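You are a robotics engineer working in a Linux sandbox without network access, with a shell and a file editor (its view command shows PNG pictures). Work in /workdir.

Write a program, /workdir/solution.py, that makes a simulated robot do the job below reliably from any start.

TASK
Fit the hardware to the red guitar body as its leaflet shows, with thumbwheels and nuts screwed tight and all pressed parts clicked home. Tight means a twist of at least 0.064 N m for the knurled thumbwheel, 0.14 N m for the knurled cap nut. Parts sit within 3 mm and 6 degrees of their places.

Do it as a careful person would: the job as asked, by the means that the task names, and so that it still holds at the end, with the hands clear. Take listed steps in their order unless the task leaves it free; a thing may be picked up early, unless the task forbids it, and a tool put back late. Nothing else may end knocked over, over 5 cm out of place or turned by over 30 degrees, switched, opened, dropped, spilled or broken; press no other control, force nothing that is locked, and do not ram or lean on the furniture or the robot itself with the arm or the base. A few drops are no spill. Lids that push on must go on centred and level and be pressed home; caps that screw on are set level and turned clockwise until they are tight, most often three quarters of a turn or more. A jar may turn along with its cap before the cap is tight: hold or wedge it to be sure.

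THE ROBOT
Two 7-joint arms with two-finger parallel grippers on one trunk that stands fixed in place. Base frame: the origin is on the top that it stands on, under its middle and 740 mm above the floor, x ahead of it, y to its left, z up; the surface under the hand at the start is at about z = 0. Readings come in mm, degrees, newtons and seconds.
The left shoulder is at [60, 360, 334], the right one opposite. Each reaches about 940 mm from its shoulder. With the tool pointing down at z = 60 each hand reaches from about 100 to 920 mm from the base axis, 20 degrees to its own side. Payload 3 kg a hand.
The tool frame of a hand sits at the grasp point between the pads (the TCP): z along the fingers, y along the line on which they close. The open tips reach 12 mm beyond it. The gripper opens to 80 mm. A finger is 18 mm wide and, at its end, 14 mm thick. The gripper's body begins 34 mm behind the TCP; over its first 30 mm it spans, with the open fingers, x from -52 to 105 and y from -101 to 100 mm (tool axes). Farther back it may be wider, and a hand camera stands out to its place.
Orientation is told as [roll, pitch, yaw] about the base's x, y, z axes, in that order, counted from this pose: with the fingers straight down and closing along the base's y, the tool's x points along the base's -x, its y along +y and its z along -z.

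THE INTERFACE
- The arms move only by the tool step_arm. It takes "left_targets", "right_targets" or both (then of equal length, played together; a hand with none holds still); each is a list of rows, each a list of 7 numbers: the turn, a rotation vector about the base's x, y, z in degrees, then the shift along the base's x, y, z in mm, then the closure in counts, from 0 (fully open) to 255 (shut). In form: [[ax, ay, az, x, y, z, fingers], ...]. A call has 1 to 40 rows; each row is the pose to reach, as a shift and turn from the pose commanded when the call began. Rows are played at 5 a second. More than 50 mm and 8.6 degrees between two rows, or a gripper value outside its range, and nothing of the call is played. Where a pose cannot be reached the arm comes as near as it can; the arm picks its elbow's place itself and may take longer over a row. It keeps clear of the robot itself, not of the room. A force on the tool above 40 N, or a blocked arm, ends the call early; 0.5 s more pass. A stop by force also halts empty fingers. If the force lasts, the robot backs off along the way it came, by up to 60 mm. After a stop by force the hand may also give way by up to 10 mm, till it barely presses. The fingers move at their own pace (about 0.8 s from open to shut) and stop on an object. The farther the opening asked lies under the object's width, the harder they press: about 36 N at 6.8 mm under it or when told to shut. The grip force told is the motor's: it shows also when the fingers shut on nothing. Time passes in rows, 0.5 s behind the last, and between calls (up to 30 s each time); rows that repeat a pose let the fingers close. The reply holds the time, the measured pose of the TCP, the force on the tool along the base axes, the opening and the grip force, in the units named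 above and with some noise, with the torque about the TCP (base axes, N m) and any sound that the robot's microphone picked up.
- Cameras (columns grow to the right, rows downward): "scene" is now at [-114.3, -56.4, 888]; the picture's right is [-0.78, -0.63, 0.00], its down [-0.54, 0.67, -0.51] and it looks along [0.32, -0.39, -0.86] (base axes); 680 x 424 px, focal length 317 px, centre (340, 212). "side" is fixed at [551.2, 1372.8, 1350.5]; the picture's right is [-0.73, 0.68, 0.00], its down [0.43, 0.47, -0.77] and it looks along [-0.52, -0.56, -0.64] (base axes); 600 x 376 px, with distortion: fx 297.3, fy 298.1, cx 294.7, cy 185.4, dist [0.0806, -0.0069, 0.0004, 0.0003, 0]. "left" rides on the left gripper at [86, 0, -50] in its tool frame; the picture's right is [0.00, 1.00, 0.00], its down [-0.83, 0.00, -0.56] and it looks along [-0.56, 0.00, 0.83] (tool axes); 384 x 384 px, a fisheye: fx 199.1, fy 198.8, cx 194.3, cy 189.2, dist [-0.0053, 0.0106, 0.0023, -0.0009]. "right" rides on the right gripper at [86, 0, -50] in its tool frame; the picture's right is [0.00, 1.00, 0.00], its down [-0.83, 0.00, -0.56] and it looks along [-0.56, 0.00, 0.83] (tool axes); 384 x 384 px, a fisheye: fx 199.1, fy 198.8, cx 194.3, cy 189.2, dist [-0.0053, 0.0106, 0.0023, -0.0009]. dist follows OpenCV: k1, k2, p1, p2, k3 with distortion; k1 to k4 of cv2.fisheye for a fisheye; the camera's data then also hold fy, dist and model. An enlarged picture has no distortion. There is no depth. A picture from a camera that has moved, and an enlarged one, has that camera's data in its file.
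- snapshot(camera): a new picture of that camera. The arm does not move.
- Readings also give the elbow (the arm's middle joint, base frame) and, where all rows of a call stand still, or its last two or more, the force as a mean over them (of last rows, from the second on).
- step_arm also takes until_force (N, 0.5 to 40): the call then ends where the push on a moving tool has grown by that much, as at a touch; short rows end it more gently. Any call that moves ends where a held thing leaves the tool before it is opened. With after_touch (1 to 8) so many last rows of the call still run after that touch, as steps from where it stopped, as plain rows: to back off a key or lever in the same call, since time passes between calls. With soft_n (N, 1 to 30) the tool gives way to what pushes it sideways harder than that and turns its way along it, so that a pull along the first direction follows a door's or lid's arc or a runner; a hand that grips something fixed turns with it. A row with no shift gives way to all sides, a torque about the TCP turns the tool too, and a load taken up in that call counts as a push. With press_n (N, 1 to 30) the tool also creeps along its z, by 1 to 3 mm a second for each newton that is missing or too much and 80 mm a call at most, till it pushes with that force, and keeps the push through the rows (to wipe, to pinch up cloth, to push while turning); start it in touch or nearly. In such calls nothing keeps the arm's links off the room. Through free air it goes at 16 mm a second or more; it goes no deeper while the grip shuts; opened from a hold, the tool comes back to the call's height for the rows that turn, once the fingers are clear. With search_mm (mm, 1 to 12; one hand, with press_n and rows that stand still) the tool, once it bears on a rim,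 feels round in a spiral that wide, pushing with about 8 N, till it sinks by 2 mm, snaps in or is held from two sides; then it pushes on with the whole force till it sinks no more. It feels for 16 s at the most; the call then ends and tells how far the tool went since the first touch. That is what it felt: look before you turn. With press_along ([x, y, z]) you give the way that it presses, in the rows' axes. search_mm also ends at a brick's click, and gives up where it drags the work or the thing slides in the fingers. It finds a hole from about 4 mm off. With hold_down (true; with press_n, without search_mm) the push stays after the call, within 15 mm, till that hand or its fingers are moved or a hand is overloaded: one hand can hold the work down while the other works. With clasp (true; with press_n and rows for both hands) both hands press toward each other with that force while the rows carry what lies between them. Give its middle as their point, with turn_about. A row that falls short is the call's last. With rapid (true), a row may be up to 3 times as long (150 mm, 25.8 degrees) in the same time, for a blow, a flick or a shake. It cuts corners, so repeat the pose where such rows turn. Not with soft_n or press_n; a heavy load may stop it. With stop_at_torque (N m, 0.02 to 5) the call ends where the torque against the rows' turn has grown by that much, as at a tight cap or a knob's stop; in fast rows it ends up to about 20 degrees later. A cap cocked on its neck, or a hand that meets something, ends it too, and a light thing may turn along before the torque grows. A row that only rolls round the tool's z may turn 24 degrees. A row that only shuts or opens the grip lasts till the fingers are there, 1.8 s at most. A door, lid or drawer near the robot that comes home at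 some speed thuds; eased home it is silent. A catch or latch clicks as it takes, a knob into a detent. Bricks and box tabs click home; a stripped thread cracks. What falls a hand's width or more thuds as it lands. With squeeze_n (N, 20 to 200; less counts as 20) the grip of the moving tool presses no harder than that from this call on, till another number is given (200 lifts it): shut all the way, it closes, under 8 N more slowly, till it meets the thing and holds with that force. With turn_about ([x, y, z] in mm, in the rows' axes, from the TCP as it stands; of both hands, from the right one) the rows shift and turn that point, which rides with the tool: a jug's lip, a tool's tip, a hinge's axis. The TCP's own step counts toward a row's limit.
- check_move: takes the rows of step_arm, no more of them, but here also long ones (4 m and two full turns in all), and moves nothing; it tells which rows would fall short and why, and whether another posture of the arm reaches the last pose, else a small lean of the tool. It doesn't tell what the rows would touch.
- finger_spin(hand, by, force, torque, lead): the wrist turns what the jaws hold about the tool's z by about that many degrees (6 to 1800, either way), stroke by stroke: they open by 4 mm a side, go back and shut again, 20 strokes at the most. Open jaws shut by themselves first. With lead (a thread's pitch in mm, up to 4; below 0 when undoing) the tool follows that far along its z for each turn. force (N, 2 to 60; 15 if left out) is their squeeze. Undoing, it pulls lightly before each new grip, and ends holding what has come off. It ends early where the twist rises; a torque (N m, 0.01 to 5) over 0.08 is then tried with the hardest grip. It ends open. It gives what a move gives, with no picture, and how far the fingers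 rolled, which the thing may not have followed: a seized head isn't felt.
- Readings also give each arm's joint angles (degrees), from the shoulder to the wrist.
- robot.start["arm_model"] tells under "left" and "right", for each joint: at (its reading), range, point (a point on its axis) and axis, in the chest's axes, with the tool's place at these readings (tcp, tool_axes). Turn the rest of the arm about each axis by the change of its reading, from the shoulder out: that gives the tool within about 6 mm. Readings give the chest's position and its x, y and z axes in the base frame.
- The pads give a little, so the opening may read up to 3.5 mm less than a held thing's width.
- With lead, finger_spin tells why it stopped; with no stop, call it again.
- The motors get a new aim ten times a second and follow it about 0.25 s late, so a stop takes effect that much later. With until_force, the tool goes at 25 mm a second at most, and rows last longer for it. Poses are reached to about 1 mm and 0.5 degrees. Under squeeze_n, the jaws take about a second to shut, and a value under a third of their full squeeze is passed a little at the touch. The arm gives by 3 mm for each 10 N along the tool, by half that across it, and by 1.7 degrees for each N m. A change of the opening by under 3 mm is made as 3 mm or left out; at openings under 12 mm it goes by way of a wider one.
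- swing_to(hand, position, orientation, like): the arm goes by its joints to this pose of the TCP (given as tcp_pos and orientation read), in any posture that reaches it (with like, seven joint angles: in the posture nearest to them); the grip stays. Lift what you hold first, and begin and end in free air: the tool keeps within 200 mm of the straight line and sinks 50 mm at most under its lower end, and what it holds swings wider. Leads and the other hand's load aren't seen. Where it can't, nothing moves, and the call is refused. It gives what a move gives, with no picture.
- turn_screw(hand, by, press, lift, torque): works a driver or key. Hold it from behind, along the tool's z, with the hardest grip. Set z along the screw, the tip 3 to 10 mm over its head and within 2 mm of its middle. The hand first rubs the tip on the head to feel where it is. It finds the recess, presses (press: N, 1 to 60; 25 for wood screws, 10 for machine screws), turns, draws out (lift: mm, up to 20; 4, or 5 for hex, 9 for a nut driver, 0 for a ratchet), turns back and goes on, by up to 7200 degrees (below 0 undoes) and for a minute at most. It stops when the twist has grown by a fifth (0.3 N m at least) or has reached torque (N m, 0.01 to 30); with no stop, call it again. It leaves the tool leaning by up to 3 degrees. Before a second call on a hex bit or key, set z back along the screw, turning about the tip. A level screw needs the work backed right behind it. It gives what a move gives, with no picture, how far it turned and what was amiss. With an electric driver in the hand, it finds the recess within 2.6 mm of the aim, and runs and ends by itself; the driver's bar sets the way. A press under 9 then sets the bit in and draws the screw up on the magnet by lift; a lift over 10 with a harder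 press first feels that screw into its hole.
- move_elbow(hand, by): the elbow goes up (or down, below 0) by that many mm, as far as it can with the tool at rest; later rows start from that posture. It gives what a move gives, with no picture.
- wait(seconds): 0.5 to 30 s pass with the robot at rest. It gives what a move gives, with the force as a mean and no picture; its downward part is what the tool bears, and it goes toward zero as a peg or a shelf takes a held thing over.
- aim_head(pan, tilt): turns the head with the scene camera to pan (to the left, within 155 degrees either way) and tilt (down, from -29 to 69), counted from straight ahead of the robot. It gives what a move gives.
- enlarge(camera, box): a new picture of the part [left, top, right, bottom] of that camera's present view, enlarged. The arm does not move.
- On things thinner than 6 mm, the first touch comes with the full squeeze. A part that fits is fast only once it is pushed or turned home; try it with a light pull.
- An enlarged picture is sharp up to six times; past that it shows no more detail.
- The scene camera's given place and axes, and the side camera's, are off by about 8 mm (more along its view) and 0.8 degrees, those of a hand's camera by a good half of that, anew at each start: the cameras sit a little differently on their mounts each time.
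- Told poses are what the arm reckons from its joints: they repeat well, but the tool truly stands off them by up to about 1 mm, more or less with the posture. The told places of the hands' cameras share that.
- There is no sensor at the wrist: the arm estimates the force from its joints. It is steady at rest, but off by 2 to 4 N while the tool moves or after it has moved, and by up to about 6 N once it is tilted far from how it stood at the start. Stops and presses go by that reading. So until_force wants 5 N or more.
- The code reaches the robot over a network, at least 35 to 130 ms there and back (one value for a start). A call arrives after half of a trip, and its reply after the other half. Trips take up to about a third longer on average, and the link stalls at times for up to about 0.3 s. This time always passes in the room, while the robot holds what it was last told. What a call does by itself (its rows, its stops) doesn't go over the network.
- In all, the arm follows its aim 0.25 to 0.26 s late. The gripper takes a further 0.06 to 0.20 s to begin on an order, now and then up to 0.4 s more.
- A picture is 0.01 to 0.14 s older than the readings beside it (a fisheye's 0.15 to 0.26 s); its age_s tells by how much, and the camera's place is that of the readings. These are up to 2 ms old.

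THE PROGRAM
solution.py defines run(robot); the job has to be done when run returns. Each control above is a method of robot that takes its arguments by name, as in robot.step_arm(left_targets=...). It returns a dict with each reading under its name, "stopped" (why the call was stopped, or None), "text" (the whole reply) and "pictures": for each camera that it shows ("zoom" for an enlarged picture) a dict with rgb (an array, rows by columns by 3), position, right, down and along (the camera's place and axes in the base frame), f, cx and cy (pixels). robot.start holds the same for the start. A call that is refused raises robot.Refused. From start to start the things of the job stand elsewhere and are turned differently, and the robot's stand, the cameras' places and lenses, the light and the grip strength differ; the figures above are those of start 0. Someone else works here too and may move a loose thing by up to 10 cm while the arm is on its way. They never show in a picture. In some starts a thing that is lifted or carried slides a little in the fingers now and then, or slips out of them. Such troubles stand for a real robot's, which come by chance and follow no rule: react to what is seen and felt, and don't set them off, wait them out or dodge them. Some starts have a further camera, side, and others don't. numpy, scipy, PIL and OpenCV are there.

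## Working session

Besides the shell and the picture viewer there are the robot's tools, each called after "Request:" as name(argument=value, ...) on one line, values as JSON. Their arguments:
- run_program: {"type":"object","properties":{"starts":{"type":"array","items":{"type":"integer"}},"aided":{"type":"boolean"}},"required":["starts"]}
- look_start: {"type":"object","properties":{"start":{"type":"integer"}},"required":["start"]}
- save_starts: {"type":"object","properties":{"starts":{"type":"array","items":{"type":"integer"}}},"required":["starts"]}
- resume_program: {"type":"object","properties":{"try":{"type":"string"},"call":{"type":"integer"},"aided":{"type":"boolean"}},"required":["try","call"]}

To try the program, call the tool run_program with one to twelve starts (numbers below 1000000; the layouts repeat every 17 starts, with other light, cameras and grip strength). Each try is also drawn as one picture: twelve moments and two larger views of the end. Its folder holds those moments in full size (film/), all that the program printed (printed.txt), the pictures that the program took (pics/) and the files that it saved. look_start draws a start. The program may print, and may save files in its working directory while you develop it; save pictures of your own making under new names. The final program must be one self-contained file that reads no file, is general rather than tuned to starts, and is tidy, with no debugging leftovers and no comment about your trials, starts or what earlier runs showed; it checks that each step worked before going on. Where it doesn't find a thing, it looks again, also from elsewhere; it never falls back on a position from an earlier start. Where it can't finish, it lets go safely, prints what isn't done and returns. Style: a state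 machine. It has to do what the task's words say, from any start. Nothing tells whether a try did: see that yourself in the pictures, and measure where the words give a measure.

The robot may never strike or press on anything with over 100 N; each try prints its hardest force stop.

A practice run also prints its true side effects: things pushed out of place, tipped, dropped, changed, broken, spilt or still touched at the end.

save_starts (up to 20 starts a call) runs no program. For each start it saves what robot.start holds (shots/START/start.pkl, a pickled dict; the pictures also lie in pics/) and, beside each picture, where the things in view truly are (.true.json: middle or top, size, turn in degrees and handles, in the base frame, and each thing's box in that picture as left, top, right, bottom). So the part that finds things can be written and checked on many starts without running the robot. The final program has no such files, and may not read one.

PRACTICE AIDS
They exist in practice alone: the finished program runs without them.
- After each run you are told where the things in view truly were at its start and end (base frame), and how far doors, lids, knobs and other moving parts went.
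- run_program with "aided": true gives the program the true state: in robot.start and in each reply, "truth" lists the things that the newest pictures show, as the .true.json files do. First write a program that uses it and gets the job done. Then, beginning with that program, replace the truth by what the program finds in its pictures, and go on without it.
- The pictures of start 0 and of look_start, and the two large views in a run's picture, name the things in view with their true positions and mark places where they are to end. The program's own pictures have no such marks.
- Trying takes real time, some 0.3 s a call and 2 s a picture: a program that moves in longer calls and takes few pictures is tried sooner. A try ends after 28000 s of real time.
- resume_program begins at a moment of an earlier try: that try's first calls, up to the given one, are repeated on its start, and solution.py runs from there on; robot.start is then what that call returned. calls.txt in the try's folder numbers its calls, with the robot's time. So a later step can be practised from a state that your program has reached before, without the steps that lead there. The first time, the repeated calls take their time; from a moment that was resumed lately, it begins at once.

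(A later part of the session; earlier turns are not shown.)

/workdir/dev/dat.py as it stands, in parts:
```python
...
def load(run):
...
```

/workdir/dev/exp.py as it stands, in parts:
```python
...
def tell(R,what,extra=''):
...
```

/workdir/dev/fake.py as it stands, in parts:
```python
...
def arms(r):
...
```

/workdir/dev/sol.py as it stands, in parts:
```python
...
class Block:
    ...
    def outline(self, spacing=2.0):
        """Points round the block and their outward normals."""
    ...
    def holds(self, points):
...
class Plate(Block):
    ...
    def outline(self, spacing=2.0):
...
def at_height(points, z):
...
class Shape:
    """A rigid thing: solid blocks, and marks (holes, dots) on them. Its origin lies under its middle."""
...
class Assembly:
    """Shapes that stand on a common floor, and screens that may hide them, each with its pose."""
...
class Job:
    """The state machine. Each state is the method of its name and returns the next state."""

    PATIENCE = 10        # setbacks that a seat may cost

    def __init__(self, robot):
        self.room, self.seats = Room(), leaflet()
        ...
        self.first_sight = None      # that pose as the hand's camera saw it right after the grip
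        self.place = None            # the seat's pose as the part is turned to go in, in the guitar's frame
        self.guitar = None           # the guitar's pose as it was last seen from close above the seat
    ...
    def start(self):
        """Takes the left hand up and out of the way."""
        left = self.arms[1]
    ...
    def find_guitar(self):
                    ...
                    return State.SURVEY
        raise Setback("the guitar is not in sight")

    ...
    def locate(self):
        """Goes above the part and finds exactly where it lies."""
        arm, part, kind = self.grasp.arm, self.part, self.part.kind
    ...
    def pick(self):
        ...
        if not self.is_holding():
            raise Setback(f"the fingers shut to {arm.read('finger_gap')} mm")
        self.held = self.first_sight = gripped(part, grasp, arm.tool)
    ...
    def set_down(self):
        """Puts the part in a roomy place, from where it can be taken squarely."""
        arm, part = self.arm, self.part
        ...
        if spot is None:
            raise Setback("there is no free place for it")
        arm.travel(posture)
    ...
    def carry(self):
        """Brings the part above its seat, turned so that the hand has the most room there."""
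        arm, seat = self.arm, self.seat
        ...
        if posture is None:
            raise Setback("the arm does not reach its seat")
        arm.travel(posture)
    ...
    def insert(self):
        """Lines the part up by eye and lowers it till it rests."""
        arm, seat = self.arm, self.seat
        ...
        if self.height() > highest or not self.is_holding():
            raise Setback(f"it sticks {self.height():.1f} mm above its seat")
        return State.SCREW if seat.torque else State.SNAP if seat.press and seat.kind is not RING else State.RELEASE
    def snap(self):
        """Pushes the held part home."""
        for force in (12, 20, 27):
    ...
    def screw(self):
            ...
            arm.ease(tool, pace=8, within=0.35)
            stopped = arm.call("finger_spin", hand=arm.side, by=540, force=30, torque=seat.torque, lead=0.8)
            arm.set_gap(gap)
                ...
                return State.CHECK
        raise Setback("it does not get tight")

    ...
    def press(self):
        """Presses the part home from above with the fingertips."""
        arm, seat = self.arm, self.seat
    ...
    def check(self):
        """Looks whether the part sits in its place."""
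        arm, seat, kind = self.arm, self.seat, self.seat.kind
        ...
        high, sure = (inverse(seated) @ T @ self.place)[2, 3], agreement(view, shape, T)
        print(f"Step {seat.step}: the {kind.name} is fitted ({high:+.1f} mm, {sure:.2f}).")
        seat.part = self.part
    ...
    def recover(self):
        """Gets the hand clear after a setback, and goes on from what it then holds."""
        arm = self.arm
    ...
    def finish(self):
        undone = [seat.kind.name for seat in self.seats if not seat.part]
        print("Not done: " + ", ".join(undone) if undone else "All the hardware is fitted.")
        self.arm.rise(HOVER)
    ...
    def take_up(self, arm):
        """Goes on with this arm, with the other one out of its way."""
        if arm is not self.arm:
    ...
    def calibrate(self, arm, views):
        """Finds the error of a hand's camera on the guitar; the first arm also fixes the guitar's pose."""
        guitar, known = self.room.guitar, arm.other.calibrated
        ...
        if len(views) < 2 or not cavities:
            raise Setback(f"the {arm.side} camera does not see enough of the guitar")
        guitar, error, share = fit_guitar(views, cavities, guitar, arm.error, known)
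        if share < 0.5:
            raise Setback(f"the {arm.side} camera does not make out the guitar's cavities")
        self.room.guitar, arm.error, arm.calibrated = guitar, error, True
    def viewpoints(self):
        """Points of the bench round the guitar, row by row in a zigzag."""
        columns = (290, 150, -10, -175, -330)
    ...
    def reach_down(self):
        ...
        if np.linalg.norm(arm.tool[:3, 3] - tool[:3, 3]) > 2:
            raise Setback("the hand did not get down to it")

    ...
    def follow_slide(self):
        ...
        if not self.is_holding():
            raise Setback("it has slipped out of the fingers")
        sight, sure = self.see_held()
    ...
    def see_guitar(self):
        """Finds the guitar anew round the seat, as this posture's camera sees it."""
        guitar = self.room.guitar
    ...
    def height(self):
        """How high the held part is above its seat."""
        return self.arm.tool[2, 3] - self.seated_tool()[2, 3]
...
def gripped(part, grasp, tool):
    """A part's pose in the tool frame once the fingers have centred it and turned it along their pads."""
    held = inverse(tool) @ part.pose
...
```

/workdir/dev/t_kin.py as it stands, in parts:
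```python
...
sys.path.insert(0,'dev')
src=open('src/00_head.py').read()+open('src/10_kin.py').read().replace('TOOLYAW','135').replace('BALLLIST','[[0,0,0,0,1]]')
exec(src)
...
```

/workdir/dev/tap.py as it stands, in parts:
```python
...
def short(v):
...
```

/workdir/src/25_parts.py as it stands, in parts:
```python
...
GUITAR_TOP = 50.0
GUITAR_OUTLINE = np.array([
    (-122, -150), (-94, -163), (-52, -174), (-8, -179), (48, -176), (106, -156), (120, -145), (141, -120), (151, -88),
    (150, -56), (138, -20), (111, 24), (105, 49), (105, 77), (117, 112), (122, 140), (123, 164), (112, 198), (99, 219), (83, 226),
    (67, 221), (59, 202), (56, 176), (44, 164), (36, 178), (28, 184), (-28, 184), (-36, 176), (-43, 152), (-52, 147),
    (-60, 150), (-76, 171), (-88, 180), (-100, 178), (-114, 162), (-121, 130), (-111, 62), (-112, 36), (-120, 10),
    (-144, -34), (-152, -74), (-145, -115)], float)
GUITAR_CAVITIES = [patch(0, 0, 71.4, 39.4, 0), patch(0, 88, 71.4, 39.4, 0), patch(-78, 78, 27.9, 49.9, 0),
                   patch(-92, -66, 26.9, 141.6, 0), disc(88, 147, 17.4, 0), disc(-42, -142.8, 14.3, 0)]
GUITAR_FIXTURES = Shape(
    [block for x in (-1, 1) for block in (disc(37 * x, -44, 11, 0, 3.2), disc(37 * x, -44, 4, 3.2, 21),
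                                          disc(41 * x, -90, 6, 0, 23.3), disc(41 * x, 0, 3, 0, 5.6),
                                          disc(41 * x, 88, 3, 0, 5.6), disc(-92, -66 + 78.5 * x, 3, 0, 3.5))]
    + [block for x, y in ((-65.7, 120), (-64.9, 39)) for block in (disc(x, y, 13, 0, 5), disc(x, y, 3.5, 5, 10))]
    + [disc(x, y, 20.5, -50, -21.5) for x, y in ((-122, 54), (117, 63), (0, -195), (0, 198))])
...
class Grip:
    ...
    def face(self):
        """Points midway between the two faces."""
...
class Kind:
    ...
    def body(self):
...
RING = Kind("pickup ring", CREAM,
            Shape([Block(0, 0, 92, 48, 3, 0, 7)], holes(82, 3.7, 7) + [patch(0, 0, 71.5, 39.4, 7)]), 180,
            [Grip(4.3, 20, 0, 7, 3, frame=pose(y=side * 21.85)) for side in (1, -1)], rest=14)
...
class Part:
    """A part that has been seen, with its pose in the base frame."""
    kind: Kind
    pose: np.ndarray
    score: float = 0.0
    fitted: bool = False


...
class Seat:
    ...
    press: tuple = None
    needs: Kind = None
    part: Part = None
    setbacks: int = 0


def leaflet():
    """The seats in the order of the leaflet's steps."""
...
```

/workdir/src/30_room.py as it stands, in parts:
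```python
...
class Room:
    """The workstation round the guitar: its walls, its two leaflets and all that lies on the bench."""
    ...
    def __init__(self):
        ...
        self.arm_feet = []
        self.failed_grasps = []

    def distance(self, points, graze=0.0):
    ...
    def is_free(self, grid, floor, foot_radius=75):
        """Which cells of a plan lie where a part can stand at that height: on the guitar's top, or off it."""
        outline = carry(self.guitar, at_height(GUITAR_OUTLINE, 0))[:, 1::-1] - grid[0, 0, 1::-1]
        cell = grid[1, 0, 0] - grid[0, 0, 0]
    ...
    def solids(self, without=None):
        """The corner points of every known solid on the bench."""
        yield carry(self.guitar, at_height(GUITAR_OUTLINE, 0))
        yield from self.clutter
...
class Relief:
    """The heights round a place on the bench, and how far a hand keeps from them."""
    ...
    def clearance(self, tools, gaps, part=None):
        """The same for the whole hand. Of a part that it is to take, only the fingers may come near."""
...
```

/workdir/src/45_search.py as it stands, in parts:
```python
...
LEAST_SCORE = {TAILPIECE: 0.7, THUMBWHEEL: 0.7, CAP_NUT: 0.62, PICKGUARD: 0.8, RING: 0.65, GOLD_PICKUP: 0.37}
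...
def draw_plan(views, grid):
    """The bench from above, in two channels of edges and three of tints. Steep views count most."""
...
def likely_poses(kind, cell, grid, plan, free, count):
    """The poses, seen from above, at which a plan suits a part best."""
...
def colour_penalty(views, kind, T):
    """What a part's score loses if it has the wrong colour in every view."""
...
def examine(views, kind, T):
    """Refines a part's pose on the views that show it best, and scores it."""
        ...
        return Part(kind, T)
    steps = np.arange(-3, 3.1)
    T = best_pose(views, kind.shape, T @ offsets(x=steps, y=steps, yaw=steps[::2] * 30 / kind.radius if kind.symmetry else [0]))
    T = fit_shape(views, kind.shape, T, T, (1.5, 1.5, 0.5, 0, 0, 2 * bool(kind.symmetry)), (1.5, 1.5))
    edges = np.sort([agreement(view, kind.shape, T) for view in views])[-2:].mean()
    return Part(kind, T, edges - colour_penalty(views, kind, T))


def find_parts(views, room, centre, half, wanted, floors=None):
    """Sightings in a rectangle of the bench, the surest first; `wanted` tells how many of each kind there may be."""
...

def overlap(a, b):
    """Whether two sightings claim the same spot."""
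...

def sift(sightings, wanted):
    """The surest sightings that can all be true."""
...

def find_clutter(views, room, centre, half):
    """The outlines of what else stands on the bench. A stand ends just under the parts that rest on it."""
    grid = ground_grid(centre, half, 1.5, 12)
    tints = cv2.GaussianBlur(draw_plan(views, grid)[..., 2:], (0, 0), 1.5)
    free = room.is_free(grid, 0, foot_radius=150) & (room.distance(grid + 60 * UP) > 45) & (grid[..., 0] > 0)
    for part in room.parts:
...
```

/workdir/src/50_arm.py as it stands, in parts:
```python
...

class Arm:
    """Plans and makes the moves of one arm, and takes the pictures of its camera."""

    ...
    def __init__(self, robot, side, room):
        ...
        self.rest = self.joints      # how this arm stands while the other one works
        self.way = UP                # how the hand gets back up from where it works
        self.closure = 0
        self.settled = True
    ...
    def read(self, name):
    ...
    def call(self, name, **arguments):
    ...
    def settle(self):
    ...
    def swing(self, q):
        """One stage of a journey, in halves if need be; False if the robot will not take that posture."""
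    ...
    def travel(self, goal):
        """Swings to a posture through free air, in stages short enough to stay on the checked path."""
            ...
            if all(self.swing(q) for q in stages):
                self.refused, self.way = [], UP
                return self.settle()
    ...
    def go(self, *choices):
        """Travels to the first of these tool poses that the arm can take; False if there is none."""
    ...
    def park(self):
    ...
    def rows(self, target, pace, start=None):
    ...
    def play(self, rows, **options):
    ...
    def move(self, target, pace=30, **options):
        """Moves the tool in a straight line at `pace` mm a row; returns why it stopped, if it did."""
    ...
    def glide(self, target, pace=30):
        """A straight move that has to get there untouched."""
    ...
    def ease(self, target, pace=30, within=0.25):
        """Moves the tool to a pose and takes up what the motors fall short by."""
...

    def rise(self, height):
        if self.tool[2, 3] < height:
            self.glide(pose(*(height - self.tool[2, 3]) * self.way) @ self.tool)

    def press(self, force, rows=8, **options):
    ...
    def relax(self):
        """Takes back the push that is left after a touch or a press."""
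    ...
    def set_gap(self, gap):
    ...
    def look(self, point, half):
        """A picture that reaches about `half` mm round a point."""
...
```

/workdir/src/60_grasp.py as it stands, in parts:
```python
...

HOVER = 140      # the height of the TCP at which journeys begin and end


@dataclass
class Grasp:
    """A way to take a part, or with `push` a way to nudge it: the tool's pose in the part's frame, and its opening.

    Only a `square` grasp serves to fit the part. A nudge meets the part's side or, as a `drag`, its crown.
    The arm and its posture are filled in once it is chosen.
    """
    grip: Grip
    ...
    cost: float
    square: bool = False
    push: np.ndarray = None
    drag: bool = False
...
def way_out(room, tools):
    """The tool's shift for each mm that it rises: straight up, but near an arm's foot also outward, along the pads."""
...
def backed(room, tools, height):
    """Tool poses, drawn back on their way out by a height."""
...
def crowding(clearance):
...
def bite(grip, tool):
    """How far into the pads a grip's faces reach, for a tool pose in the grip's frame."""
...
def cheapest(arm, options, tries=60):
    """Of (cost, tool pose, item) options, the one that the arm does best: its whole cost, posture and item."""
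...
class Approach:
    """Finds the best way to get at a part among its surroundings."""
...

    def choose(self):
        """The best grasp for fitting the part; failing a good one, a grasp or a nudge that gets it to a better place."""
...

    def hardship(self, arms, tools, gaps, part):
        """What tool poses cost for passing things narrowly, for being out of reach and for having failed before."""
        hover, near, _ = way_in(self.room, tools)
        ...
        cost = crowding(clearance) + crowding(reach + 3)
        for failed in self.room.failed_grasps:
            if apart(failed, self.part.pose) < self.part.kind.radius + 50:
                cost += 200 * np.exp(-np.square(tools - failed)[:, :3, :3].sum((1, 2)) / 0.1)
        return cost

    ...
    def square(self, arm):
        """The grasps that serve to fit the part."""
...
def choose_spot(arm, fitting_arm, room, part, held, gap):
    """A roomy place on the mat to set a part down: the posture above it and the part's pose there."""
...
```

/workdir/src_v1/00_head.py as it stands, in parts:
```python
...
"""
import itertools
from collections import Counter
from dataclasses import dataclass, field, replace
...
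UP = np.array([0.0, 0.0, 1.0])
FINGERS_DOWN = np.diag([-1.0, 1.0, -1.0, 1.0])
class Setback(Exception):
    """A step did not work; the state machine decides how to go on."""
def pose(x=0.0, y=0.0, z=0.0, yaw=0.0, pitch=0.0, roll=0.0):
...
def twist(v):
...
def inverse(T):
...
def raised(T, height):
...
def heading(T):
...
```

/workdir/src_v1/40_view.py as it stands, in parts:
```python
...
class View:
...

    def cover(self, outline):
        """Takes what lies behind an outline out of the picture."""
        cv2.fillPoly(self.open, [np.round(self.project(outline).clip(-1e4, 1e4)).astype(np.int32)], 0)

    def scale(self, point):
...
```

```bash
cd /workdir; cat dev/t13.py dev/dat.py; grep -n "press_n" -B3 -A2 runs/030_start14/tap.txt | cut -c1-260 | head -40; python3 - <<'E'
import pickle
raw=pickle.load(open('/workdir/dev/rooms/1.raw','rb'))
print([(k,T[:3,3].round(1).tolist(),round(s,2)) for k,T,s in raw['parts']])
E
```

```text
import sys,time; sys.path.insert(0,'/workdir/dev')
from dat import *
from truthparts import *
cv2.setNumThreads(1)
W=Counter(s.kind for s in leaflet())
def setup(n):
    run=glob.glob('runs/02[12]_start%d/D.pkl'%(102+n))[0].split('/')[1]; D=load(run); G=D['G']; vs=[d['v'] for d in D['log'] if d['tag']=='SURVEY']
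    room=Room(); room.guitar=G; room.arm_feet=[(60,360),(60,-360)]
    for v in vs: v.cover(carry(G,at_height(GUITAR_OUTLINE,0)))
    return vs,room,G
if __name__=='__main__':
  for n in map(int,sys.argv[1:]):
    vs,room,G=setup(n); t0=time.time(); c,h=carry(G,np.array([-35.0,110,0])),(400,565)
    F=find_parts(vs,room,c,h,W); TP=true_parts(n); room.parts=S=sift(F,W); print(n,len(vs),'views %.0fs'%(time.time()-t0),len(S))
    room.clutter=find_clutter(vs,room,c,h); pickle.dump(room,open('dev/rooms/%d.pkl'%n,'wb'))
    for k,c in W.items():
        def mark(p):
            m=[q for q in TP if apart(q.pose,p.pose)<8]; s='+' if p in S else ''
            if any(q.kind is k for q in m):
                q=[q for q in m if q.kind is k][0]; dy=(heading(p.pose)-heading(q.pose)+k.symmetry/2)%k.symmetry-k.symmetry/2 if k.symmetry else 0
                return s+'%.2f*'%p.score+('!%.1f,%.0f'%(apart(q.pose,p.pose),dy) if apart(q.pose,p.pose)>2.5 or abs(dy)>4 else '')
            return s+'%.2f(%s)'%(p.score,m[0].kind.name.split()[-1][:5] if m else '%d,%d'%tuple(p.pose[:2,3]))
        L=[p for p in F if p.kind is k]; A=[p for p in S if p.kind is k]; B=[p for p in L if p not in S and not any(overlap(p,q) for q in S)]
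        txt=' '.join(mark(p) for p in A+B[:2])
        if len(A)<c or A[-1].score<.55 or (B and A[-1].score-B[0].score<.25) or '!' in txt: print('   %-14s'%k.name,txt)
import sys,pickle,glob; sys.path.insert(0,'/workdir/dev')
from sol import *
from mont import mont
np.set_printoptions(suppress=True,linewidth=200,precision=2)
def load(run):
    D=pickle.load(open(f'/workdir/runs/{run}/D.pkl','rb'))
    for d in D['log']: d['v']=View(d['pic'],D['error'],d['st'][d['side']+'_finger_gap'])
    return D
def bgr(a,g=1): return (255*(np.clip(a,0,255)[...,::-1]/255.)**g).astype(np.uint8).copy()
40-40 56s step_arm right=4x[-0.1, -0.2, -0.1, -33.0, 11.8, -114.7, 255.0] -> [212.1, -572.5, 25.6] F[0.9, 0.1, -0.5] gap0.0 q[54, 63, -68, 168, 106, 59, -93] 
41-41 58s wait seconds=0.5 -> [212.2, -572.3, 25.8] F[0.8, 0.1, -0.8] gap0.0 q[54, 63, -68, 168, 106, 59, -93] 
42-42 60s step_arm right=7x[0.2, 0.2, -0.1, 0.2, 0.0, -9.8, 255.0] until_force=7 -> [212.0, -572.3, 19.1] F[1.0, 0.1, -0.7] gap0.0 q[52, 64, -66, 167, 107, 59, -94] stopped in row 7: the force on the tool changed by as much as was asked
43:43 60s step_arm right=13x[0.0, 0.0, 0.0, 15.0, -35.0, 0.0, 255.0] press_n=5 press_along=[0, 0, -1] -> [214.2, -575.9, 19.5] F[-0.3, -0.3, 0.2] gap3.1 q[52, 64, -66, 166, 107, 59, -94] stopped in row 3: the force on the tool passed its limit at 40 N (the rea
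44-44 62s step_arm right=5x[0.0, 0.0, 0.0, 0.0, 0.0, 120.5, 255.0] -> [213.4, -574.9, 139.7] F[-0.1, 0.7, -1.8] gap0.0 q[72, 66, -101, 174, 77, 68, -82] 
45-45 64s step_arm right=1x[0, 0, 0, 0, 0, 0, 0] -> [213.6, -575.0, 139.5] F[-0.1, 0.7, -1.5] gap79.9 q[71, 66, -101, 174, 77, 68, -82] 
--
52-52 71s step_arm right=4x[0.0, 0.1, -0.1, 0.1, 0.3, -108.0, 255.0] -> [283.8, -605.1, 31.3] F[1.1, -0.7, -0.9] gap0.0 q[48, 61, -70, 157, 96, 56, -86] 
53-53 72s wait seconds=0.5 -> [283.8, -604.8, 31.6] F[1.0, -0.7, -1.2] gap0.0 q[48, 61, -70, 157, 96, 56, -86] 
54-54 73s step_arm right=6x[0.0, 0.1, -0.1, 0.2, -0.4, -8.6, 255.0] until_force=7 -> [284.0, -605.1, 30.2] F[1.0, -0.5, -1.0] gap0.0 q[48, 61, -70, 157, 96, 56, -86] stopped in row 3: the force on the tool changed by as much as was asked
55:55 75s step_arm right=14x[0.0, 0.0, 0.0, 20.0, -35.0, 0.0, 255.0] press_n=4 press_along=[0, 0, -1] -> [287.5, -610.7, 30.2] F[-0.1, -0.1, -1.5] gap0.0 q[46, 62, -70, 156, 96, 56, -86] stopped in row 4: the force on the tool passed its limit at 40 N (the rea
56-56 76s step_arm right=4x[0.0, 0.0, 0.0, 0.0, 0.0, 109.8, 255.0] -> [287.6, -610.2, 140.0] F[-0.3, -1.8, -1.2] gap0.0 q[61, 60, -95, 161, 75, 64, -77] 
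57-57 78s step_arm right=1x[0, 0, 0, 0, 0, 0, 0] -> [286.8, -610.9, 139.8] F[-0.4, -1.7, -1.0] gap79.9 q[61, 60, -95, 160, 75, 64, -77] 
--
68-68 92s step_arm right=4x[-0.2, 0.1, -0.2, 0.2, -0.1, -108.7, 255.0] -> [313.0, 15.0, 31.4] F[0.2, -0.4, 0.0] gap0.0 q[61, 23, -4, 144, 7, 13, -109] 
69-69 93s wait seconds=0.5 -> [313.0, 15.0, 31.3] F[0.2, -0.2, 0.2] gap0.0 q[61, 23, -4, 144, 7, 13, -109] 
70-70 95s step_arm right=6x[0.1, -0.1, 0.2, 0.1, 0.2, -8.9, 255.0] until_force=7 -> [313.4, 15.2, 27.2] F[0.2, -1.5, 0.3] gap0.0 q[61, 24, -4, 144, 7, 13, -109] stopped in row 5: the force on the tool changed by as much as was asked
71:71 98s step_arm right=14x[0.0, 0.0, 0.0, 10.0, 40.0, 0.0, 255.0] press_n=4 press_along=[0, 0, -1] -> [322.6, 55.0, 24.6] F[-0.1, -0.9, -1.6] gap0.0 q[62, 27, -4, 137, 6, 16, -107] 
72-72 99s step_arm right=4x[0.0, 0.0, 0.0, 0.0, 0.0, 115.4, 255.0] -> [322.8, 54.8, 140.1] F[-0.6, 0.8, -0.7] gap0.0 q[63, 9, -5, 139, 2, 31, -103] 
73-73 101s step_arm right=1x[0, 0, 0, 0, 0, 0, 0] -> [322.9, 54.9, 139.9] F[-0.6, 0.7, -0.8] gap79.7 q[63, 10, -5, 139, 2, 31, -103] 
--
80-80 111s step_arm right=4x[0.1, 0.1, -0.0, 0.2, -0.0, -102.7, 255.0] -> [252.8, -18.7, 37.4] F[0.8, -1.4, -0.2] gap0.0 q[43, 22, 14, 140, 2, 43, 15] 
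81-81 112s wait seconds=0.5 -> [252.7, -18.8, 37.4] F[0.8, -1.3, -0.3] gap0.0 q[43, 22, 14, 140, 2, 43, 15] 
82-82 114s step_arm right=7x[0.1, 0.1, -0.1, -0.2, 0.3, -9.1, 255.0] until_force=7 -> [252.4, -18.4, 31.9] F[0.8, -2.0, -0.4] gap0.0 q[43, 23, 14, 139, 2, 42, 15] stopped in row 7: the force on the tool changed by as much as was asked
83:83 117s step_arm right=14x[0.0, 0.0, 0.0, -20.0, 35.0, 0.0, 255.0] press_n=5 press_along=[0, 0, -1] -> [233.2, 16.6, 31.8] F[2.4, -2.7, 6.0] gap0.0 q[45, 25, 16, 136, 3, 43, 18] 
84-84 119s step_arm right=4x[0.0, 0.0, 0.0, 0.0, 0.0, 108.2, 255.0] -> [232.2, 16.1, 137.7] F[-0.7, -1.4, -1.8] gap0.0 q[43, 9, 19, 137, 8, 57, 17] 
85-85 120s step_arm right=1x[0, 0, 0, 0, 0, 0, 0] -> [232.7, 16.3, 137.6] F[-0.6, 0.0, -2.0] gap79.9 q[43, 9, 19, 137, 8, 57, 17] 
--
93-93 132s step_arm right=4x[0.1, 0.2, -0.0, -0.0, 0.0, -105.1, 255.0] -> [212.7, -674.6, 34.8] F[0.9, -0.9, 0.4] gap0.0 q[-18, 23, -42, 149, 36, 39, -13] 
94-94 133s wait seconds=0.5 -> [212.8, -674.7, 34.7] F[1.0, -1.1, 0.4] gap0.0 q[-18, 23, -42, 149, 36, 39, -13] 
95-95 135s step_arm right=7x[0.1, -0.1, -0.0, 0.1, -0.2, -9.3, 255.0] until_force=7 -> [212.8, -675.0, 32.4] F[0.5, 0.0, 0.4] gap0.0 q[-18, 24, -41, 148, 36, 39, -13] stopped in row 4: the force on the tool changed by as much as was asked
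96:96 136s step_arm right=13x[0.0, 0.0, 0.0, 35.0, -10.0, 0.0, 255.0] press_n=4 press_along=[0, 0, -1] -> [218.5, -677.1, 32.5] F[-0.2, 1.2, -1.6] gap0.0 q[-18, 24, -41, 148, 37, 39, -13] stopped in row 4: the force on the tool passed its limit at 40 N (the re
97-97 137s step_arm right=4x[0.0, 0.0, 0.0, 0.0, 0.0, 107.5, 255.0] -> [217.6, -676.9, 140.4] F[-0.9, -0.9, -1.4] gap0.0 q[-8, -4, -58, 151, 2, 50, 13] 
98-98 139s step_arm right=1x[0, 0, 0, 0, 0, 0, 0] -> [217.6, -676.9, 140.2] F[-0.8, -0.9, -1.5] gap79.7 q[-8, -4, -58, 151, 2, 50, 13] 
--
105-105 146s step_arm right=4x[-0.1, 0.1, 0.0, 0.2, 0.2, -113.5, 0.0] -> [191.1, -615.9, 26.9] F[0.5, -0.8, -0.8] gap79.7 q[-29, 13, -28, 167, -5, 11, -33] 
106-106 147s wait seconds=0.5 -> [191.0, -615.6, 26.9] F[0.6, -0.5, -0.8] gap79.7 q[-29, 13, -29, 167, -5, 10, -33] 
107-107 149s step_arm right=7x[-0.1, 0.1, -0.1, -0.3, -0.0, -9.3, 0.0] until_force=7 -> [190.8, -615.3, 21.0] F[-0.9, -0.9, -1.4] gap79.7 q[-30, 15, -27, 167, -4, 9, -33] stopped in row 7: the force on the tool changed by as much as was asked
108:108 150s step_arm right=12x[0.0, 0.0, 0.0, -30.0, -15.0, 0.0, 0.0] press_n=6 press_along=[0, 0, -1] -> [182.1, -620.3, 20.3] F[-0.6, -1.2, -0.3] gap79.7 q[-34, 15, -26, 167, -3, 9, -36] stopped in row 6: the force on the tool passed its limit at 40 N (the 
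109-109 152s step_arm right=4x[0.0, 0.0, 0.0, 0.0, 0.0, 119.7, 0.0] -> [182.3, -619.9, 140.0] F[0.4, -0.6, -2.3] gap79.7 q[-27, -22, -41, 169, -34, 42, -17] 
[('pickguard', [492.4, -203.7, 14.5], np.float64(1.26)), ('thumbwheel', [254.7, -741.0, -0.4], np.float64(1.19)), ('pickup ring', [395.7, -246.7, 14.0], np.float64(1.17)), ('pickup ring', [395.8, -162.8, 14.4], np.float64(1.15)), ('tailpiece', [159.0, -586.7, 1.3], np.float64(1.15)), ('output jack', [661.9, -736.6, 0.7], np.float64(1.08)), ('cap nut', [372.0, -86.0, 0.1], np.float64(1.0)), ('cap nut', [383.4, -40.1, -0.1], np.float64(0.98)), ('black pickup', [673.1, -175.3, 0.1], np.float64(0.97)), ('control panel', [204.8, -794.0, 0.9], np.float64(0.94)), ('knob', [587.4, -792.5, 0.1], np.float64(0.92)), ('battery', [281.2, -281.5, 0.6], np.float64(0.9)), ('knob', [585.5, -746.7, 0.1], np.float64(0.89)), ('switch cap', [473.0, -816.4, 21.1], np.float64(0.78)), ('knob', [456.9, -881.7, 0.4], np.float64(0.77)), ('knob', [295.1, -695.7, -0.1], np.float64(0.77)), ('bridge', [184.7, -698.1, 0.6], np.float64(0.76)), ('toggle switch', [385.6, -730.0, 3.6], np.float64(0.73)), ('gold pickup', [274.7, -33.7, -2.8], np.float64(0.47))]
```

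```bash
cd /workdir; cp src/70_job.py /tmp/70_old.py; python3 - <<'E'
def sub(p,old,new):
    s=open(p).read(); assert s.count(old)==1,(p,old,s.count(old)); open(p,'w').write(s.replace(old,new))
def between(p,a,b,new):
    s=open(p).read(); i=s.index(a); j=s.index(b,i) if b else len(s); open(p,'w').write(s[:i]+new+s[j:])
# head
sub('src/00_head.py','import itertools\n','import copy\nimport itertools\nimport re\n')
# parts
p='src/25_parts.py'
sub(p,'''    """A part that has been seen, with its pose in the base frame."""
    kind: Kind
    pose: np.ndarray
    score: float = 0.0
    fitted: bool = False
''','''    """A part that has been seen, with its pose in the base frame. It is `sighted` once it was seen from close above."""
    kind: Kind
    pose: np.ndarray
    score: float = 0.0
    sighted: bool = False
    fitted: bool = False
    tries: int = 0
''')
sub(p,'''    needs: Kind = None
    part: Part = None
    setbacks: int = 0
''','''    done: bool = False
''')
s=open(p).read()
import re
s=re.sub(r', needs=\w+','',s); open(p,'w').write(s)
# room
p='src/30_room.py'
sub(p,'''        self.failed_grasps = []
''','''        self.tried = []          # where a part lay, and the tool pose that was tried on it there

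    @property
    def loose(self):
        return [part for part in self.parts if not part.fitted]

    @property
    def guitar_outline(self):
        return carry(self.guitar, at_height(GUITAR_OUTLINE, 0))
''')
sub(p,"outline = carry(self.guitar, at_height(GUITAR_OUTLINE, 0))[:, 1::-1]","outline = self.guitar_outline[:, 1::-1]")
sub(p,"yield carry(self.guitar, at_height(GUITAR_OUTLINE, 0))","yield self.guitar_outline")
# view
p='src/40_view.py'
sub(p,'''    def cover(self, outline):
        """Takes what lies behind an outline out of the picture."""
        cv2.fillPoly(self.open, [np.round(self.project(outline).clip(-1e4, 1e4)).astype(np.int32)], 0)
''','''    def without(self, outline):
        """The view without what lies behind an outline."""
        view = copy.copy(self)
        view.open = cv2.fillPoly(self.open.copy(), [np.round(self.project(outline).clip(-1e4, 1e4)).astype(np.int32)], 0)
        return view
''')
# search
p='src/45_search.py'
sub(p,'''    steps = np.arange(-3, 3.1)
''','''    steps, floor = np.arange(-3, 3.1), T[2, 3]
''')
sub(p,'''(1.5, 1.5, 0.5, 0, 0, 2 * bool(kind.symmetry)), (1.5, 1.5))
    edges = np.sort([agreement(view, kind.shape, T) for view in views])[-2:].mean()
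    return Part(kind, T, edges - colour_penalty(views, kind, T))
''','''(1.5, 1.5, 0.5 * (len(views) - 1), 0, 0, 2 * bool(kind.symmetry)), (1.5, 1.5))
    edges = np.sort([agreement(view, kind.shape, T) for view in views])[-2:].mean()
    return Part(kind, T if T[2, 3] > floor + 4 else raised(T, floor - T[2, 3]), edges - colour_penalty(views, kind, T))
''')
between(p,'def find_parts(','def overlap(','''def find_parts(views, room, centre, half, wanted, floors=()):
    """Sightings in a rectangle of the bench, where such parts are laid out or else at the heights `floors`."""
    bench_views = [view.without(room.guitar_outline) for view in views]
    plans, found = {}, []
    for kind, count in wanted.items():
        for floor in floors or [kind.rest]:
            showing = views if floor >= GUITAR_TOP else bench_views
            cell = 1.5 if not kind.symmetry else 2 if kind.body.width < 20 else 3
            z = 4 * round((floor + kind.body.top + 1) / 4)
            if (cell, z) not in plans:
                grid = ground_grid(centre, half, cell, z)
                plans[cell, z] = grid, draw_plan(showing, grid), room.is_free(grid, floor)
            found += [examine(showing, kind, raised(T, floor))
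                      for T in likely_poses(kind, cell, *plans[cell, z], 2 * count + 2)]
    return [part for part in found if part.score > LEAST_SCORE.get(part.kind, 0.45)]


''')
between(p,'def sift(','def find_clutter(','''def sift(sightings, wanted, known):
    """The surest sightings that can all be true beside the known parts."""
    parts = []
    for part in sorted(sightings, key=lambda part: -part.score):
        if (sum(other.kind is part.kind for other in parts) < wanted[part.kind]
                and not any(overlap(part, other) for other in parts + known)):
            parts.append(part)
    return parts


''')
sub(p,'''    tints = cv2.GaussianBlur(draw_plan(views, grid)[..., 2:], (0, 0), 1.5)
''','''    tints = cv2.GaussianBlur(draw_plan([view.without(room.guitar_outline) for view in views], grid)[..., 2:], (0, 0), 1.5)
''')
# arm
p='src/50_arm.py'
sub(p,'''        self.way = UP                # how the hand gets back up from where it works
''','''        self.arrival = self.joints   # where its last journey ended
        self.way = UP                # how the hand gets back up from where it works
''')
sub(p,"self.refused, self.way = [], UP","self.refused, self.arrival, self.way = [], goal, UP")
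sub(p,'''    def rise(self, height):
        if self.tool[2, 3] < height:
            self.glide(pose(*(height - self.tool[2, 3]) * self.way) @ self.tool)
''','''    def rise(self, height=HOVER):
        """Draws the hand back up; if the arm cannot do that in a straight line, to where its last journey ended."""
        if self.tool[2, 3] < height - 1:
            stopped = self.move(pose(*(height - self.tool[2, 3]) * self.way) @ self.tool)
            if stopped or (self.tool[2, 3] < height - 12 and not self.swing(self.arrival)):
                raise Setback(f"the hand does not get up: {stopped or 'out of reach'}")
''')
sub(p,'''class Arm:
''','''HOVER = 140      # the height of the TCP at which journeys begin and end


class Arm:
''')
# grasp
p='src/60_grasp.py'
sub(p,'''HOVER = 140      # the height of the TCP at which journeys begin and end


''','')
sub(p,'''    Only a `square` grasp serves to fit the part. A nudge meets the part's side or, as a `drag`, its crown.
    The arm and its posture are filled in once it is chosen.
''','''    A nudge meets the part's side or, as a `drag`, its crown. The arm and its posture are filled in once it is chosen.
''')
sub(p,"    square: bool = False\n","")
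between(p,'    def choose(self):','    def hardship(','''    def best_of(self, arm, grasps, surcharge=0):
        options = [(grasp.cost, self.part.pose @ grasp.tool, grasp) for grasp in grasps if grasp.cost < 1200]
        cost, posture, grasp = cheapest(arm, options)
        return replace(grasp or Grasp(None, None, 0, 0), cost=cost + surcharge, arm=arm, posture=posture)

    def to_fit(self):
        """The best grasp for fitting the part; its cost is infinite if there is none."""
        return self.best_of(self.arms[0], self.square(self.arms[0]))

    def to_move(self):
        """The best grasp or nudge for getting the part to a better place."""
        best, (right, left) = self.to_fit(), self.arms
        for surcharge, arm, draw in ((0, right, self.slanted), (100, left, self.slanted),
                                     (300, right, self.nudges), (400, left, self.nudges)):
            if best.cost > surcharge + 150:
                best = min(best, self.best_of(arm, draw(arm), surcharge), key=lambda grasp: grasp.cost)
        return best

''')
sub(p,'''        for failed in self.room.failed_grasps:
            if apart(failed, self.part.pose) < self.part.kind.radius + 50:
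                cost += 200 * np.exp(-np.square(tools - failed)[:, :3, :3].sum((1, 2)) / 0.1)
''','''        for place, tried in self.room.tried:
            if apart(place, self.part.pose) < 4:
                cost += 200 * np.exp(-np.square(tools - tried)[:, :3, :3].sum((1, 2)) / 0.1)
''')
sub(p,"for being out of reach and for having failed before","for being out of reach and for having been tried in vain")
E
cat > src/70_job.py <<'E'


# ---------------------------------------------------------------------------------- the job

State = Enum("State", "START FIND_GUITAR SURVEY SIGHT SEEK CHOOSE PLAN LOCATE NUDGE PICK SET_DOWN CARRY INSERT SNAP RELEASE "
                      "SCREW PRESS CHECK RECOVER FINISH DONE")


class Job:
    """The state machine. Each state is the method of its name and returns the next state.

    The right arm fits each part from a square grasp. A part that lies too awkwardly for that is a chore:
    either arm first moves it into the open.
    """

    PATIENCE = 30        # strikes that one seat may cost
    COMFORTABLE = 350    # the highest cost of a grasp with which a part is fitted

    def __init__(self, robot):
        self.room, self.seats = Room(), leaflet()
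        self.arms = self.right, self.left = Arm(robot, "right", self.room), Arm(robot, "left", self.room)
        self.right.other, self.left.other = self.left, self.right
        self.arm = self.right
        self.random = np.random.default_rng(0)
        self.chores = []             # the last one is done first
        self.strikes = self.surveys = 0
        self.part = self.grasp = None
        self.held = None             # the part's pose in the tool frame, while it is in the hand
        self.first_sight = None      # that pose as the hand's camera saw it after the grip, and how sure that was
        self.place = None            # the seat's pose as the part is turned to go in, in the guitar's frame
        self.guitar = None           # the guitar's pose as it was last seen from close above the seat
        self.inserted = False        # whether the part has been let go in its seat
        self.fast = False            # whether it has snapped home or is tight
        self.presses = self.turned = 0

    @property
    def seat(self):
        """The first seat of the leaflet that is still empty."""
        return next((seat for seat in self.seats if not seat.done), None)

    @property
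    def wanted(self):
        return Counter(seat.kind for seat in self.seats if not seat.done)

    def run(self):
        state = State.START
        while state is not State.DONE:
            try:
                following = getattr(self, state.name.lower())()
            except Setback as setback:
                print(f"{state.name}{f' ({self.part.kind.name})' if self.part else ''}: {setback}")
                self.strikes += 1
                following = State.DONE if state is State.FINISH else State.RECOVER
            state = State.FINISH if self.strikes > self.PATIENCE and following is not State.DONE else following

    # -- finding things

    def start(self):
        """Takes the left hand up and out of the way."""
        T = self.left.tool
        T[0, 3], T[2, 3] = min(T[0, 3], 400), 420
        self.left.move(T)
        self.left.park()
        self.right.rest = np.array(Arm.PARKED["right"], float)
        return State.FIND_GUITAR

    def find_guitar(self):
        for x, y, z in ((400, -300, 380), (380, -80, 420), (340, -420, 450), (400, 150, 420)):
            if self.arm.go(pose(x, y, z, pitch=24) @ FINGERS_DOWN):
                view = self.arm.look((x - 20, y, GUITAR_TOP), 450)
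                rough = spot_guitar(view)
                if rough is not None:
                    self.room.guitar, _, _ = fit_guitar([view], GUITAR_CAVITIES, rough, self.arm.error)
                    self.calibrate(self.arm, [view])
                    return State.SURVEY
        raise Setback("the guitar is not in sight")

    def survey(self):
        """Looks over the whole bench for the parts that are still to be fitted, each time from other places."""
        room, self.part = self.room, None
        self.take_up(self.right)
        self.arm.set_gap(80)
        shift = ((0, 0, 0), (-60, 80, 0), (45, 130, 0))[self.surveys % 3]
        views = [self.arm.look(point, 140) for point in self.viewpoints() + shift if self.arm.face(point, 380)]
        centre, half = carry(room.guitar, np.array([-35.0, 110, 0])), (400, 565)
        sightings = find_parts(views, room, centre, half, self.wanted)
        if self.surveys:
            sightings += find_parts(views, room, centre, half, {self.seat.kind: 2}, (0, GUITAR_TOP))
        fitted = [part for part in room.parts if part.fitted]
        room.parts = fitted + sift(sightings + [replace(part, score=0) for part in room.loose], self.wanted, fitted)
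        room.clutter = find_clutter(views, room, centre, half)
        self.chores = [part for kind in reversed(self.wanted) for part in room.loose
                       if part.kind is kind and self.will_be_awkward(part)]
        self.surveys += 1
        return State.CHOOSE

    def sight(self):
        """Looks at the part from close above."""
        place = self.part.pose[:3, 3]
        self.arm.set_gap(80)
        if self.arm.face(place, 240):
            view = self.arm.look(place, self.part.kind.radius + 50)
            if self.find_again([view], 45, [place[2]]):
                self.part.sighted = True
                return State.CHOOSE
        return State.SEEK

    def seek(self):
        """Looks from several sides round the place where the part was."""
        part, former, views = self.part, self.part.pose, []
        self.take_up(self.right)
        self.arm.set_gap(80)
        nearest = sorted(self.viewpoints(), key=lambda point: abs(np.linalg.norm(point[:2] - former[:2, 3]) - 120))
        for point in (former[:3, 3], *nearest[:4]):
            if self.arm.face(point, 380):
                views.append(self.arm.look((point + former[:3, 3]) / 2, 170))
                if len(views) > 1 and self.find_again(views, 190, {former[2, 3], part.kind.rest, 0, GUITAR_TOP}):
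                    part.sighted = apart(part.pose, former) < 10
                    return State.CHOOSE
        self.room.parts.remove(part)
        self.strikes += 3
        return State.SURVEY

    # -- choosing what to do

    def choose(self):
        """Takes on the next chore, or else the part for the next seat that is easiest to get."""
        self.chores = [part for part in self.chores if part.tries <= 10]
        self.part = self.chores[-1] if self.chores else None
        if self.part:
            return State.PLAN if self.part.sighted else State.SIGHT
        if not self.seat:
            return State.FINISH
        options = [(Approach(self.arms, self.room, part, self.random).to_fit(), part)
                   for part in self.room.loose if part.kind is self.seat.kind]
        if not options:
            print(f"The {self.seat.kind.name} has not been found.")
            self.strikes += 7
            return State.SURVEY
        self.grasp, self.part = min(options, key=lambda option: (option[0].cost, option[1].tries))
        if self.grasp.cost < self.COMFORTABLE + 20 * self.strikes:
            return State.LOCATE
        self.part.tries = min(self.part.tries, 5)
        self.chores.append(self.part)
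        self.strikes += 3
        return State.CHOOSE

    def plan(self):
        """Finds a way to move an awkward part. If there is none, its nearest neighbour has to go first."""
        part = self.part
        part.tries += 1
        self.grasp = Approach(self.arms, self.room, part, self.random).to_move()
        if np.isfinite(self.grasp.cost):
            return State.LOCATE
        gaps = {other: other.kind.body.distance(carry(inverse(other.pose) @ part.pose, part.kind.probes)).min()
                for other in self.room.loose if not other.tries and other not in self.chores}
        if min(gaps.values(), default=np.inf) < 80:
            self.chores.append(min(gaps, key=gaps.get))
        else:
            part.tries += 3
        return State.CHOOSE

    def locate(self):
        """Goes above the part and finds exactly where it lies."""
        arm, part, kind = self.grasp.arm, self.part, self.part.kind
        self.room.tried.append((part.pose, part.pose @ self.grasp.tool))
        self.take_up(arm)
        arm.travel(self.grasp.posture)
        arm.set_gap(self.grasp.gap)
        arm.way = way_out(self.room, part.pose @ self.grasp.tool)
        views = []
        for shifts, turns in ((np.arange(-6, 6.1, 0.8), np.arange(-6, 6.1, 1.5)), ([0], [0])):
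            view = arm.look(carry(part.pose, kind.body.top * UP), kind.radius + 16)
            view = view if part.pose[2, 3] >= GUITAR_TOP else view.without(self.room.guitar_outline)
            if view.shows(carry(part.pose, kind.probes)).mean() > 0.6:
                T = best_pose([view], kind.shape, part.pose @ offsets(x=shifts, y=shifts, yaw=turns if kind.symmetry else [0]))
                T = fit_shape(views + [view], kind.shape, T, T, (2, 2, 0.7 * len(views), 0, 0, 3 * bool(kind.symmetry)))
                if agreement(view, kind.shape, T) > 0.4 - 0.1 * len(views):
                    part.pose = raised(T, part.pose[2, 3] - T[2, 3])
                    views.append(view)
                elif not part.sighted:
                    raise Setback("it is not where it was")
            arm.glide(backed(self.room, part.pose @ self.grasp.tool, 32))
        part.sighted = False
        return State.PICK if self.grasp.push is None else State.NUDGE

    # -- moving parts

    def nudge(self):
        """Pushes or drags the part out of its corner."""
        arm, part = self.arm, self.part
        stroke = pose(*part.pose[:3, :3] @ self.grasp.push)
        if self.reach_down(3 * self.grasp.drag) > 2:
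            raise Setback("the hand did not get down to it")
        start = arm.tool
        if self.grasp.drag:
            arm.move(raised(start, -5), pace=1.5, until_force=7)
            arm.play(arm.rows(arm.tool, 3) * 2 + arm.rows(stroke @ arm.tool, 3), press_n=5, press_along=[0, 0, -1])
        else:
            arm.move(stroke @ start, pace=5, until_force=12)
            arm.move(pose(*-2 * unit(stroke[:3, 3])) @ arm.tool)
        part.pose = pose(*(arm.tool - start)[:2, 3]) @ part.pose
        arm.way = way_out(self.room, arm.tool)
        arm.rise()
        return State.SIGHT

    def pick(self):
        arm, part, grasp = self.arm, self.part, self.grasp
        if self.reach_down() > 2 and not (self.chores and bite(grasp.grip, inverse(part.pose @ grasp.grip.frame) @ arm.tool) > 2.5):
            raise Setback("the hand did not get down to it")
        arm.set_gap(0)
        if not self.is_holding():
            raise Setback(f"the fingers shut to {arm.read('finger_gap')} mm")
        self.held = gripped(part, grasp.grip, arm.tool)
        self.first_sight = self.see_held(self.held)
        arm.load = carry(self.held, np.vstack([at_height(part.kind.body.outline(25)[0], z) for z in (0, part.kind.height)]))
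        arm.rise(max(HOVER, arm.tool[2, 3] + 45))
        return State.SET_DOWN if self.chores else State.CARRY

    def set_down(self):
        """Puts the part in a roomy place, from where it can be taken squarely."""
        arm, part, gap = self.arm, self.part, max(14, self.grasp.grip.width + 7)
        posture, spot = choose_spot(arm, self.right, self.room, part, self.held, gap)
        if spot is None:
            raise Setback("there is no free place for it")
        arm.travel(posture)
        self.follow_slide()
        arm.glide(raised(spot @ inverse(self.held), 9))
        arm.move(raised(spot @ inverse(self.held), -1.5), pace=1.5, until_force=8)
        self.let_go(gap)
        part.pose = spot
        self.chores = [chore for chore in self.chores if chore is not part]
        arm.rise()
        return State.CHOOSE

    def carry(self):
        """Brings the part above its seat, turned so that the hand has the most room there."""
        arm, seat = self.arm, self.seat
        places = seat.pose @ offsets(yaw=seat.kind.turns(15))
        tools = self.room.guitar @ raised(places, seat.catch) @ inverse(self.held)
        relief = Relief(self.room, (self.room.guitar @ seat.pose)[:3, 3], self.part)
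        costs = crowding(relief.clearance(raised(tools, 1), self.grasp.grip.width + 4))
        _, posture, self.place = cheapest(arm, list(zip(costs, tools, places)))
        if posture is None:
            raise Setback("the arm does not reach its seat")
        arm.travel(posture)
        self.guitar = self.room.guitar
        return State.INSERT

    # -- fitting parts

    def insert(self):
        """Lines the part up by eye and lowers it till it rests."""
        arm, seat = self.arm, self.seat
        arm.ease(raised(self.seated_tool(), seat.entry + 12), within=0.6)
        if not self.follow_slide():
            raise Setback("it has shifted in the fingers")
        self.see_guitar()
        seated = self.seated_tool()
        arm.ease(raised(seated, seat.entry + 3), pace=10)
        arm.snapped, self.fast, self.presses, self.turned = False, False, 0, 0
        arm.move(raised(seated, max(-3, GUITAR_TOP + 12.7 - seated[2, 3])), pace=1.5, until_force=9)
        highest = seat.catch + min(2.5, (seat.entry - seat.catch) / 2)
        if self.height() > highest and self.is_holding():
            arm.press(8, rows=5, search_mm=4)
        if self.height() > highest or not self.is_holding():
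            raise Setback(f"it sticks {self.height():.1f} mm above its seat")
        return State.SNAP if seat.press and seat.kind is not RING else State.RELEASE

    def snap(self):
        """Pushes the held part home."""
        for force in (12, 20, 27):
            if not self.arm.snapped:
                self.arm.press(force)
        return State.RELEASE

    def release(self):
        seat = self.seat
        self.let_go(max(12.5, self.grasp.grip.width + (8 if seat.torque else 4)))
        self.part.pose, self.inserted = self.room.guitar @ self.place, True
        self.fast = self.arm.snapped if seat.press else not seat.torque
        return State.CHECK if self.fast else State.SCREW if seat.torque else State.PRESS

    def screw(self):
        """Spins the wheel or nut down its thread till it is tight, with the hand on the thread's axis."""
        arm, seat, grip = self.arm, self.seat, self.grasp.grip
        arm.set_gap(grip.width + 8)
        axis = pose(*(self.guitar @ seat.pose)[:3, 3] + (grip.tips + 13.5) * UP)
        if arm.tool[2, 3] > axis[2, 3] + 20:
            self.come_above(axis, 30, 22)
        for _ in range(4):
            arm.ease(axis @ pose(yaw=heading(arm.tool @ FINGERS_DOWN)) @ FINGERS_DOWN, pace=8, within=0.35)
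            arm.wind_back()
            arm.ease(axis @ pose(yaw=heading(arm.tool @ FINGERS_DOWN)) @ FINGERS_DOWN, pace=8, within=0.35)
            stopped = arm.call("finger_spin", hand=arm.side, by=800, force=30, torque=seat.torque, lead=0.8)
            self.turned += sum(map(float, re.findall(r"fingers rolled: ([\d.]+)", arm.reply["text"])))
            arm.set_gap(grip.width + 8)
            if "twist" in (stopped or ""):
                self.fast = True
                return State.CHECK
        raise Setback("it does not get tight")

    def press(self):
        """Presses the part home from above with the fingertips."""
        arm, seat = self.arm, self.seat
        x, y, yaw, gap = seat.press or (0, 0, 0, 0)
        self.presses += 1
        arm.rise()
        arm.set_gap(gap)
        tool = self.come_above(self.guitar @ self.place @ pose(x, y, seat.kind.height + 12, yaw=yaw), 180 if gap else 30, 9)
        arm.move(raised(tool, -3), pace=1.5, until_force=9)
        for force in (14, 22, 30) if seat.press else ():
            if not arm.snapped:
                arm.press(force)
        arm.relax()
        self.fast |= arm.snapped
        return State.CHECK

    def check(self):
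        """Looks whether the part sits in its place."""
        arm, seat, part, kind = self.arm, self.seat, self.part, self.seat.kind
        arm.rise(min(HOVER, arm.tool[2, 3] + 35))
        arm.set_gap(70)
        self.see_guitar()
        seated = self.guitar @ self.place
        view = arm.look(carry(seated, kind.height / 2 * UP), kind.radius + 10)
        shape = Assembly([(kind.shape, self.place)], [])
        T = best_pose([view], shape, self.guitar @ offsets(z=np.arange(-4, 8.1, 0.5)))
        T = fit_shape([view], shape, T, seated, (0.3, 0.3, 3, 1, 1, bool(kind.symmetry)))
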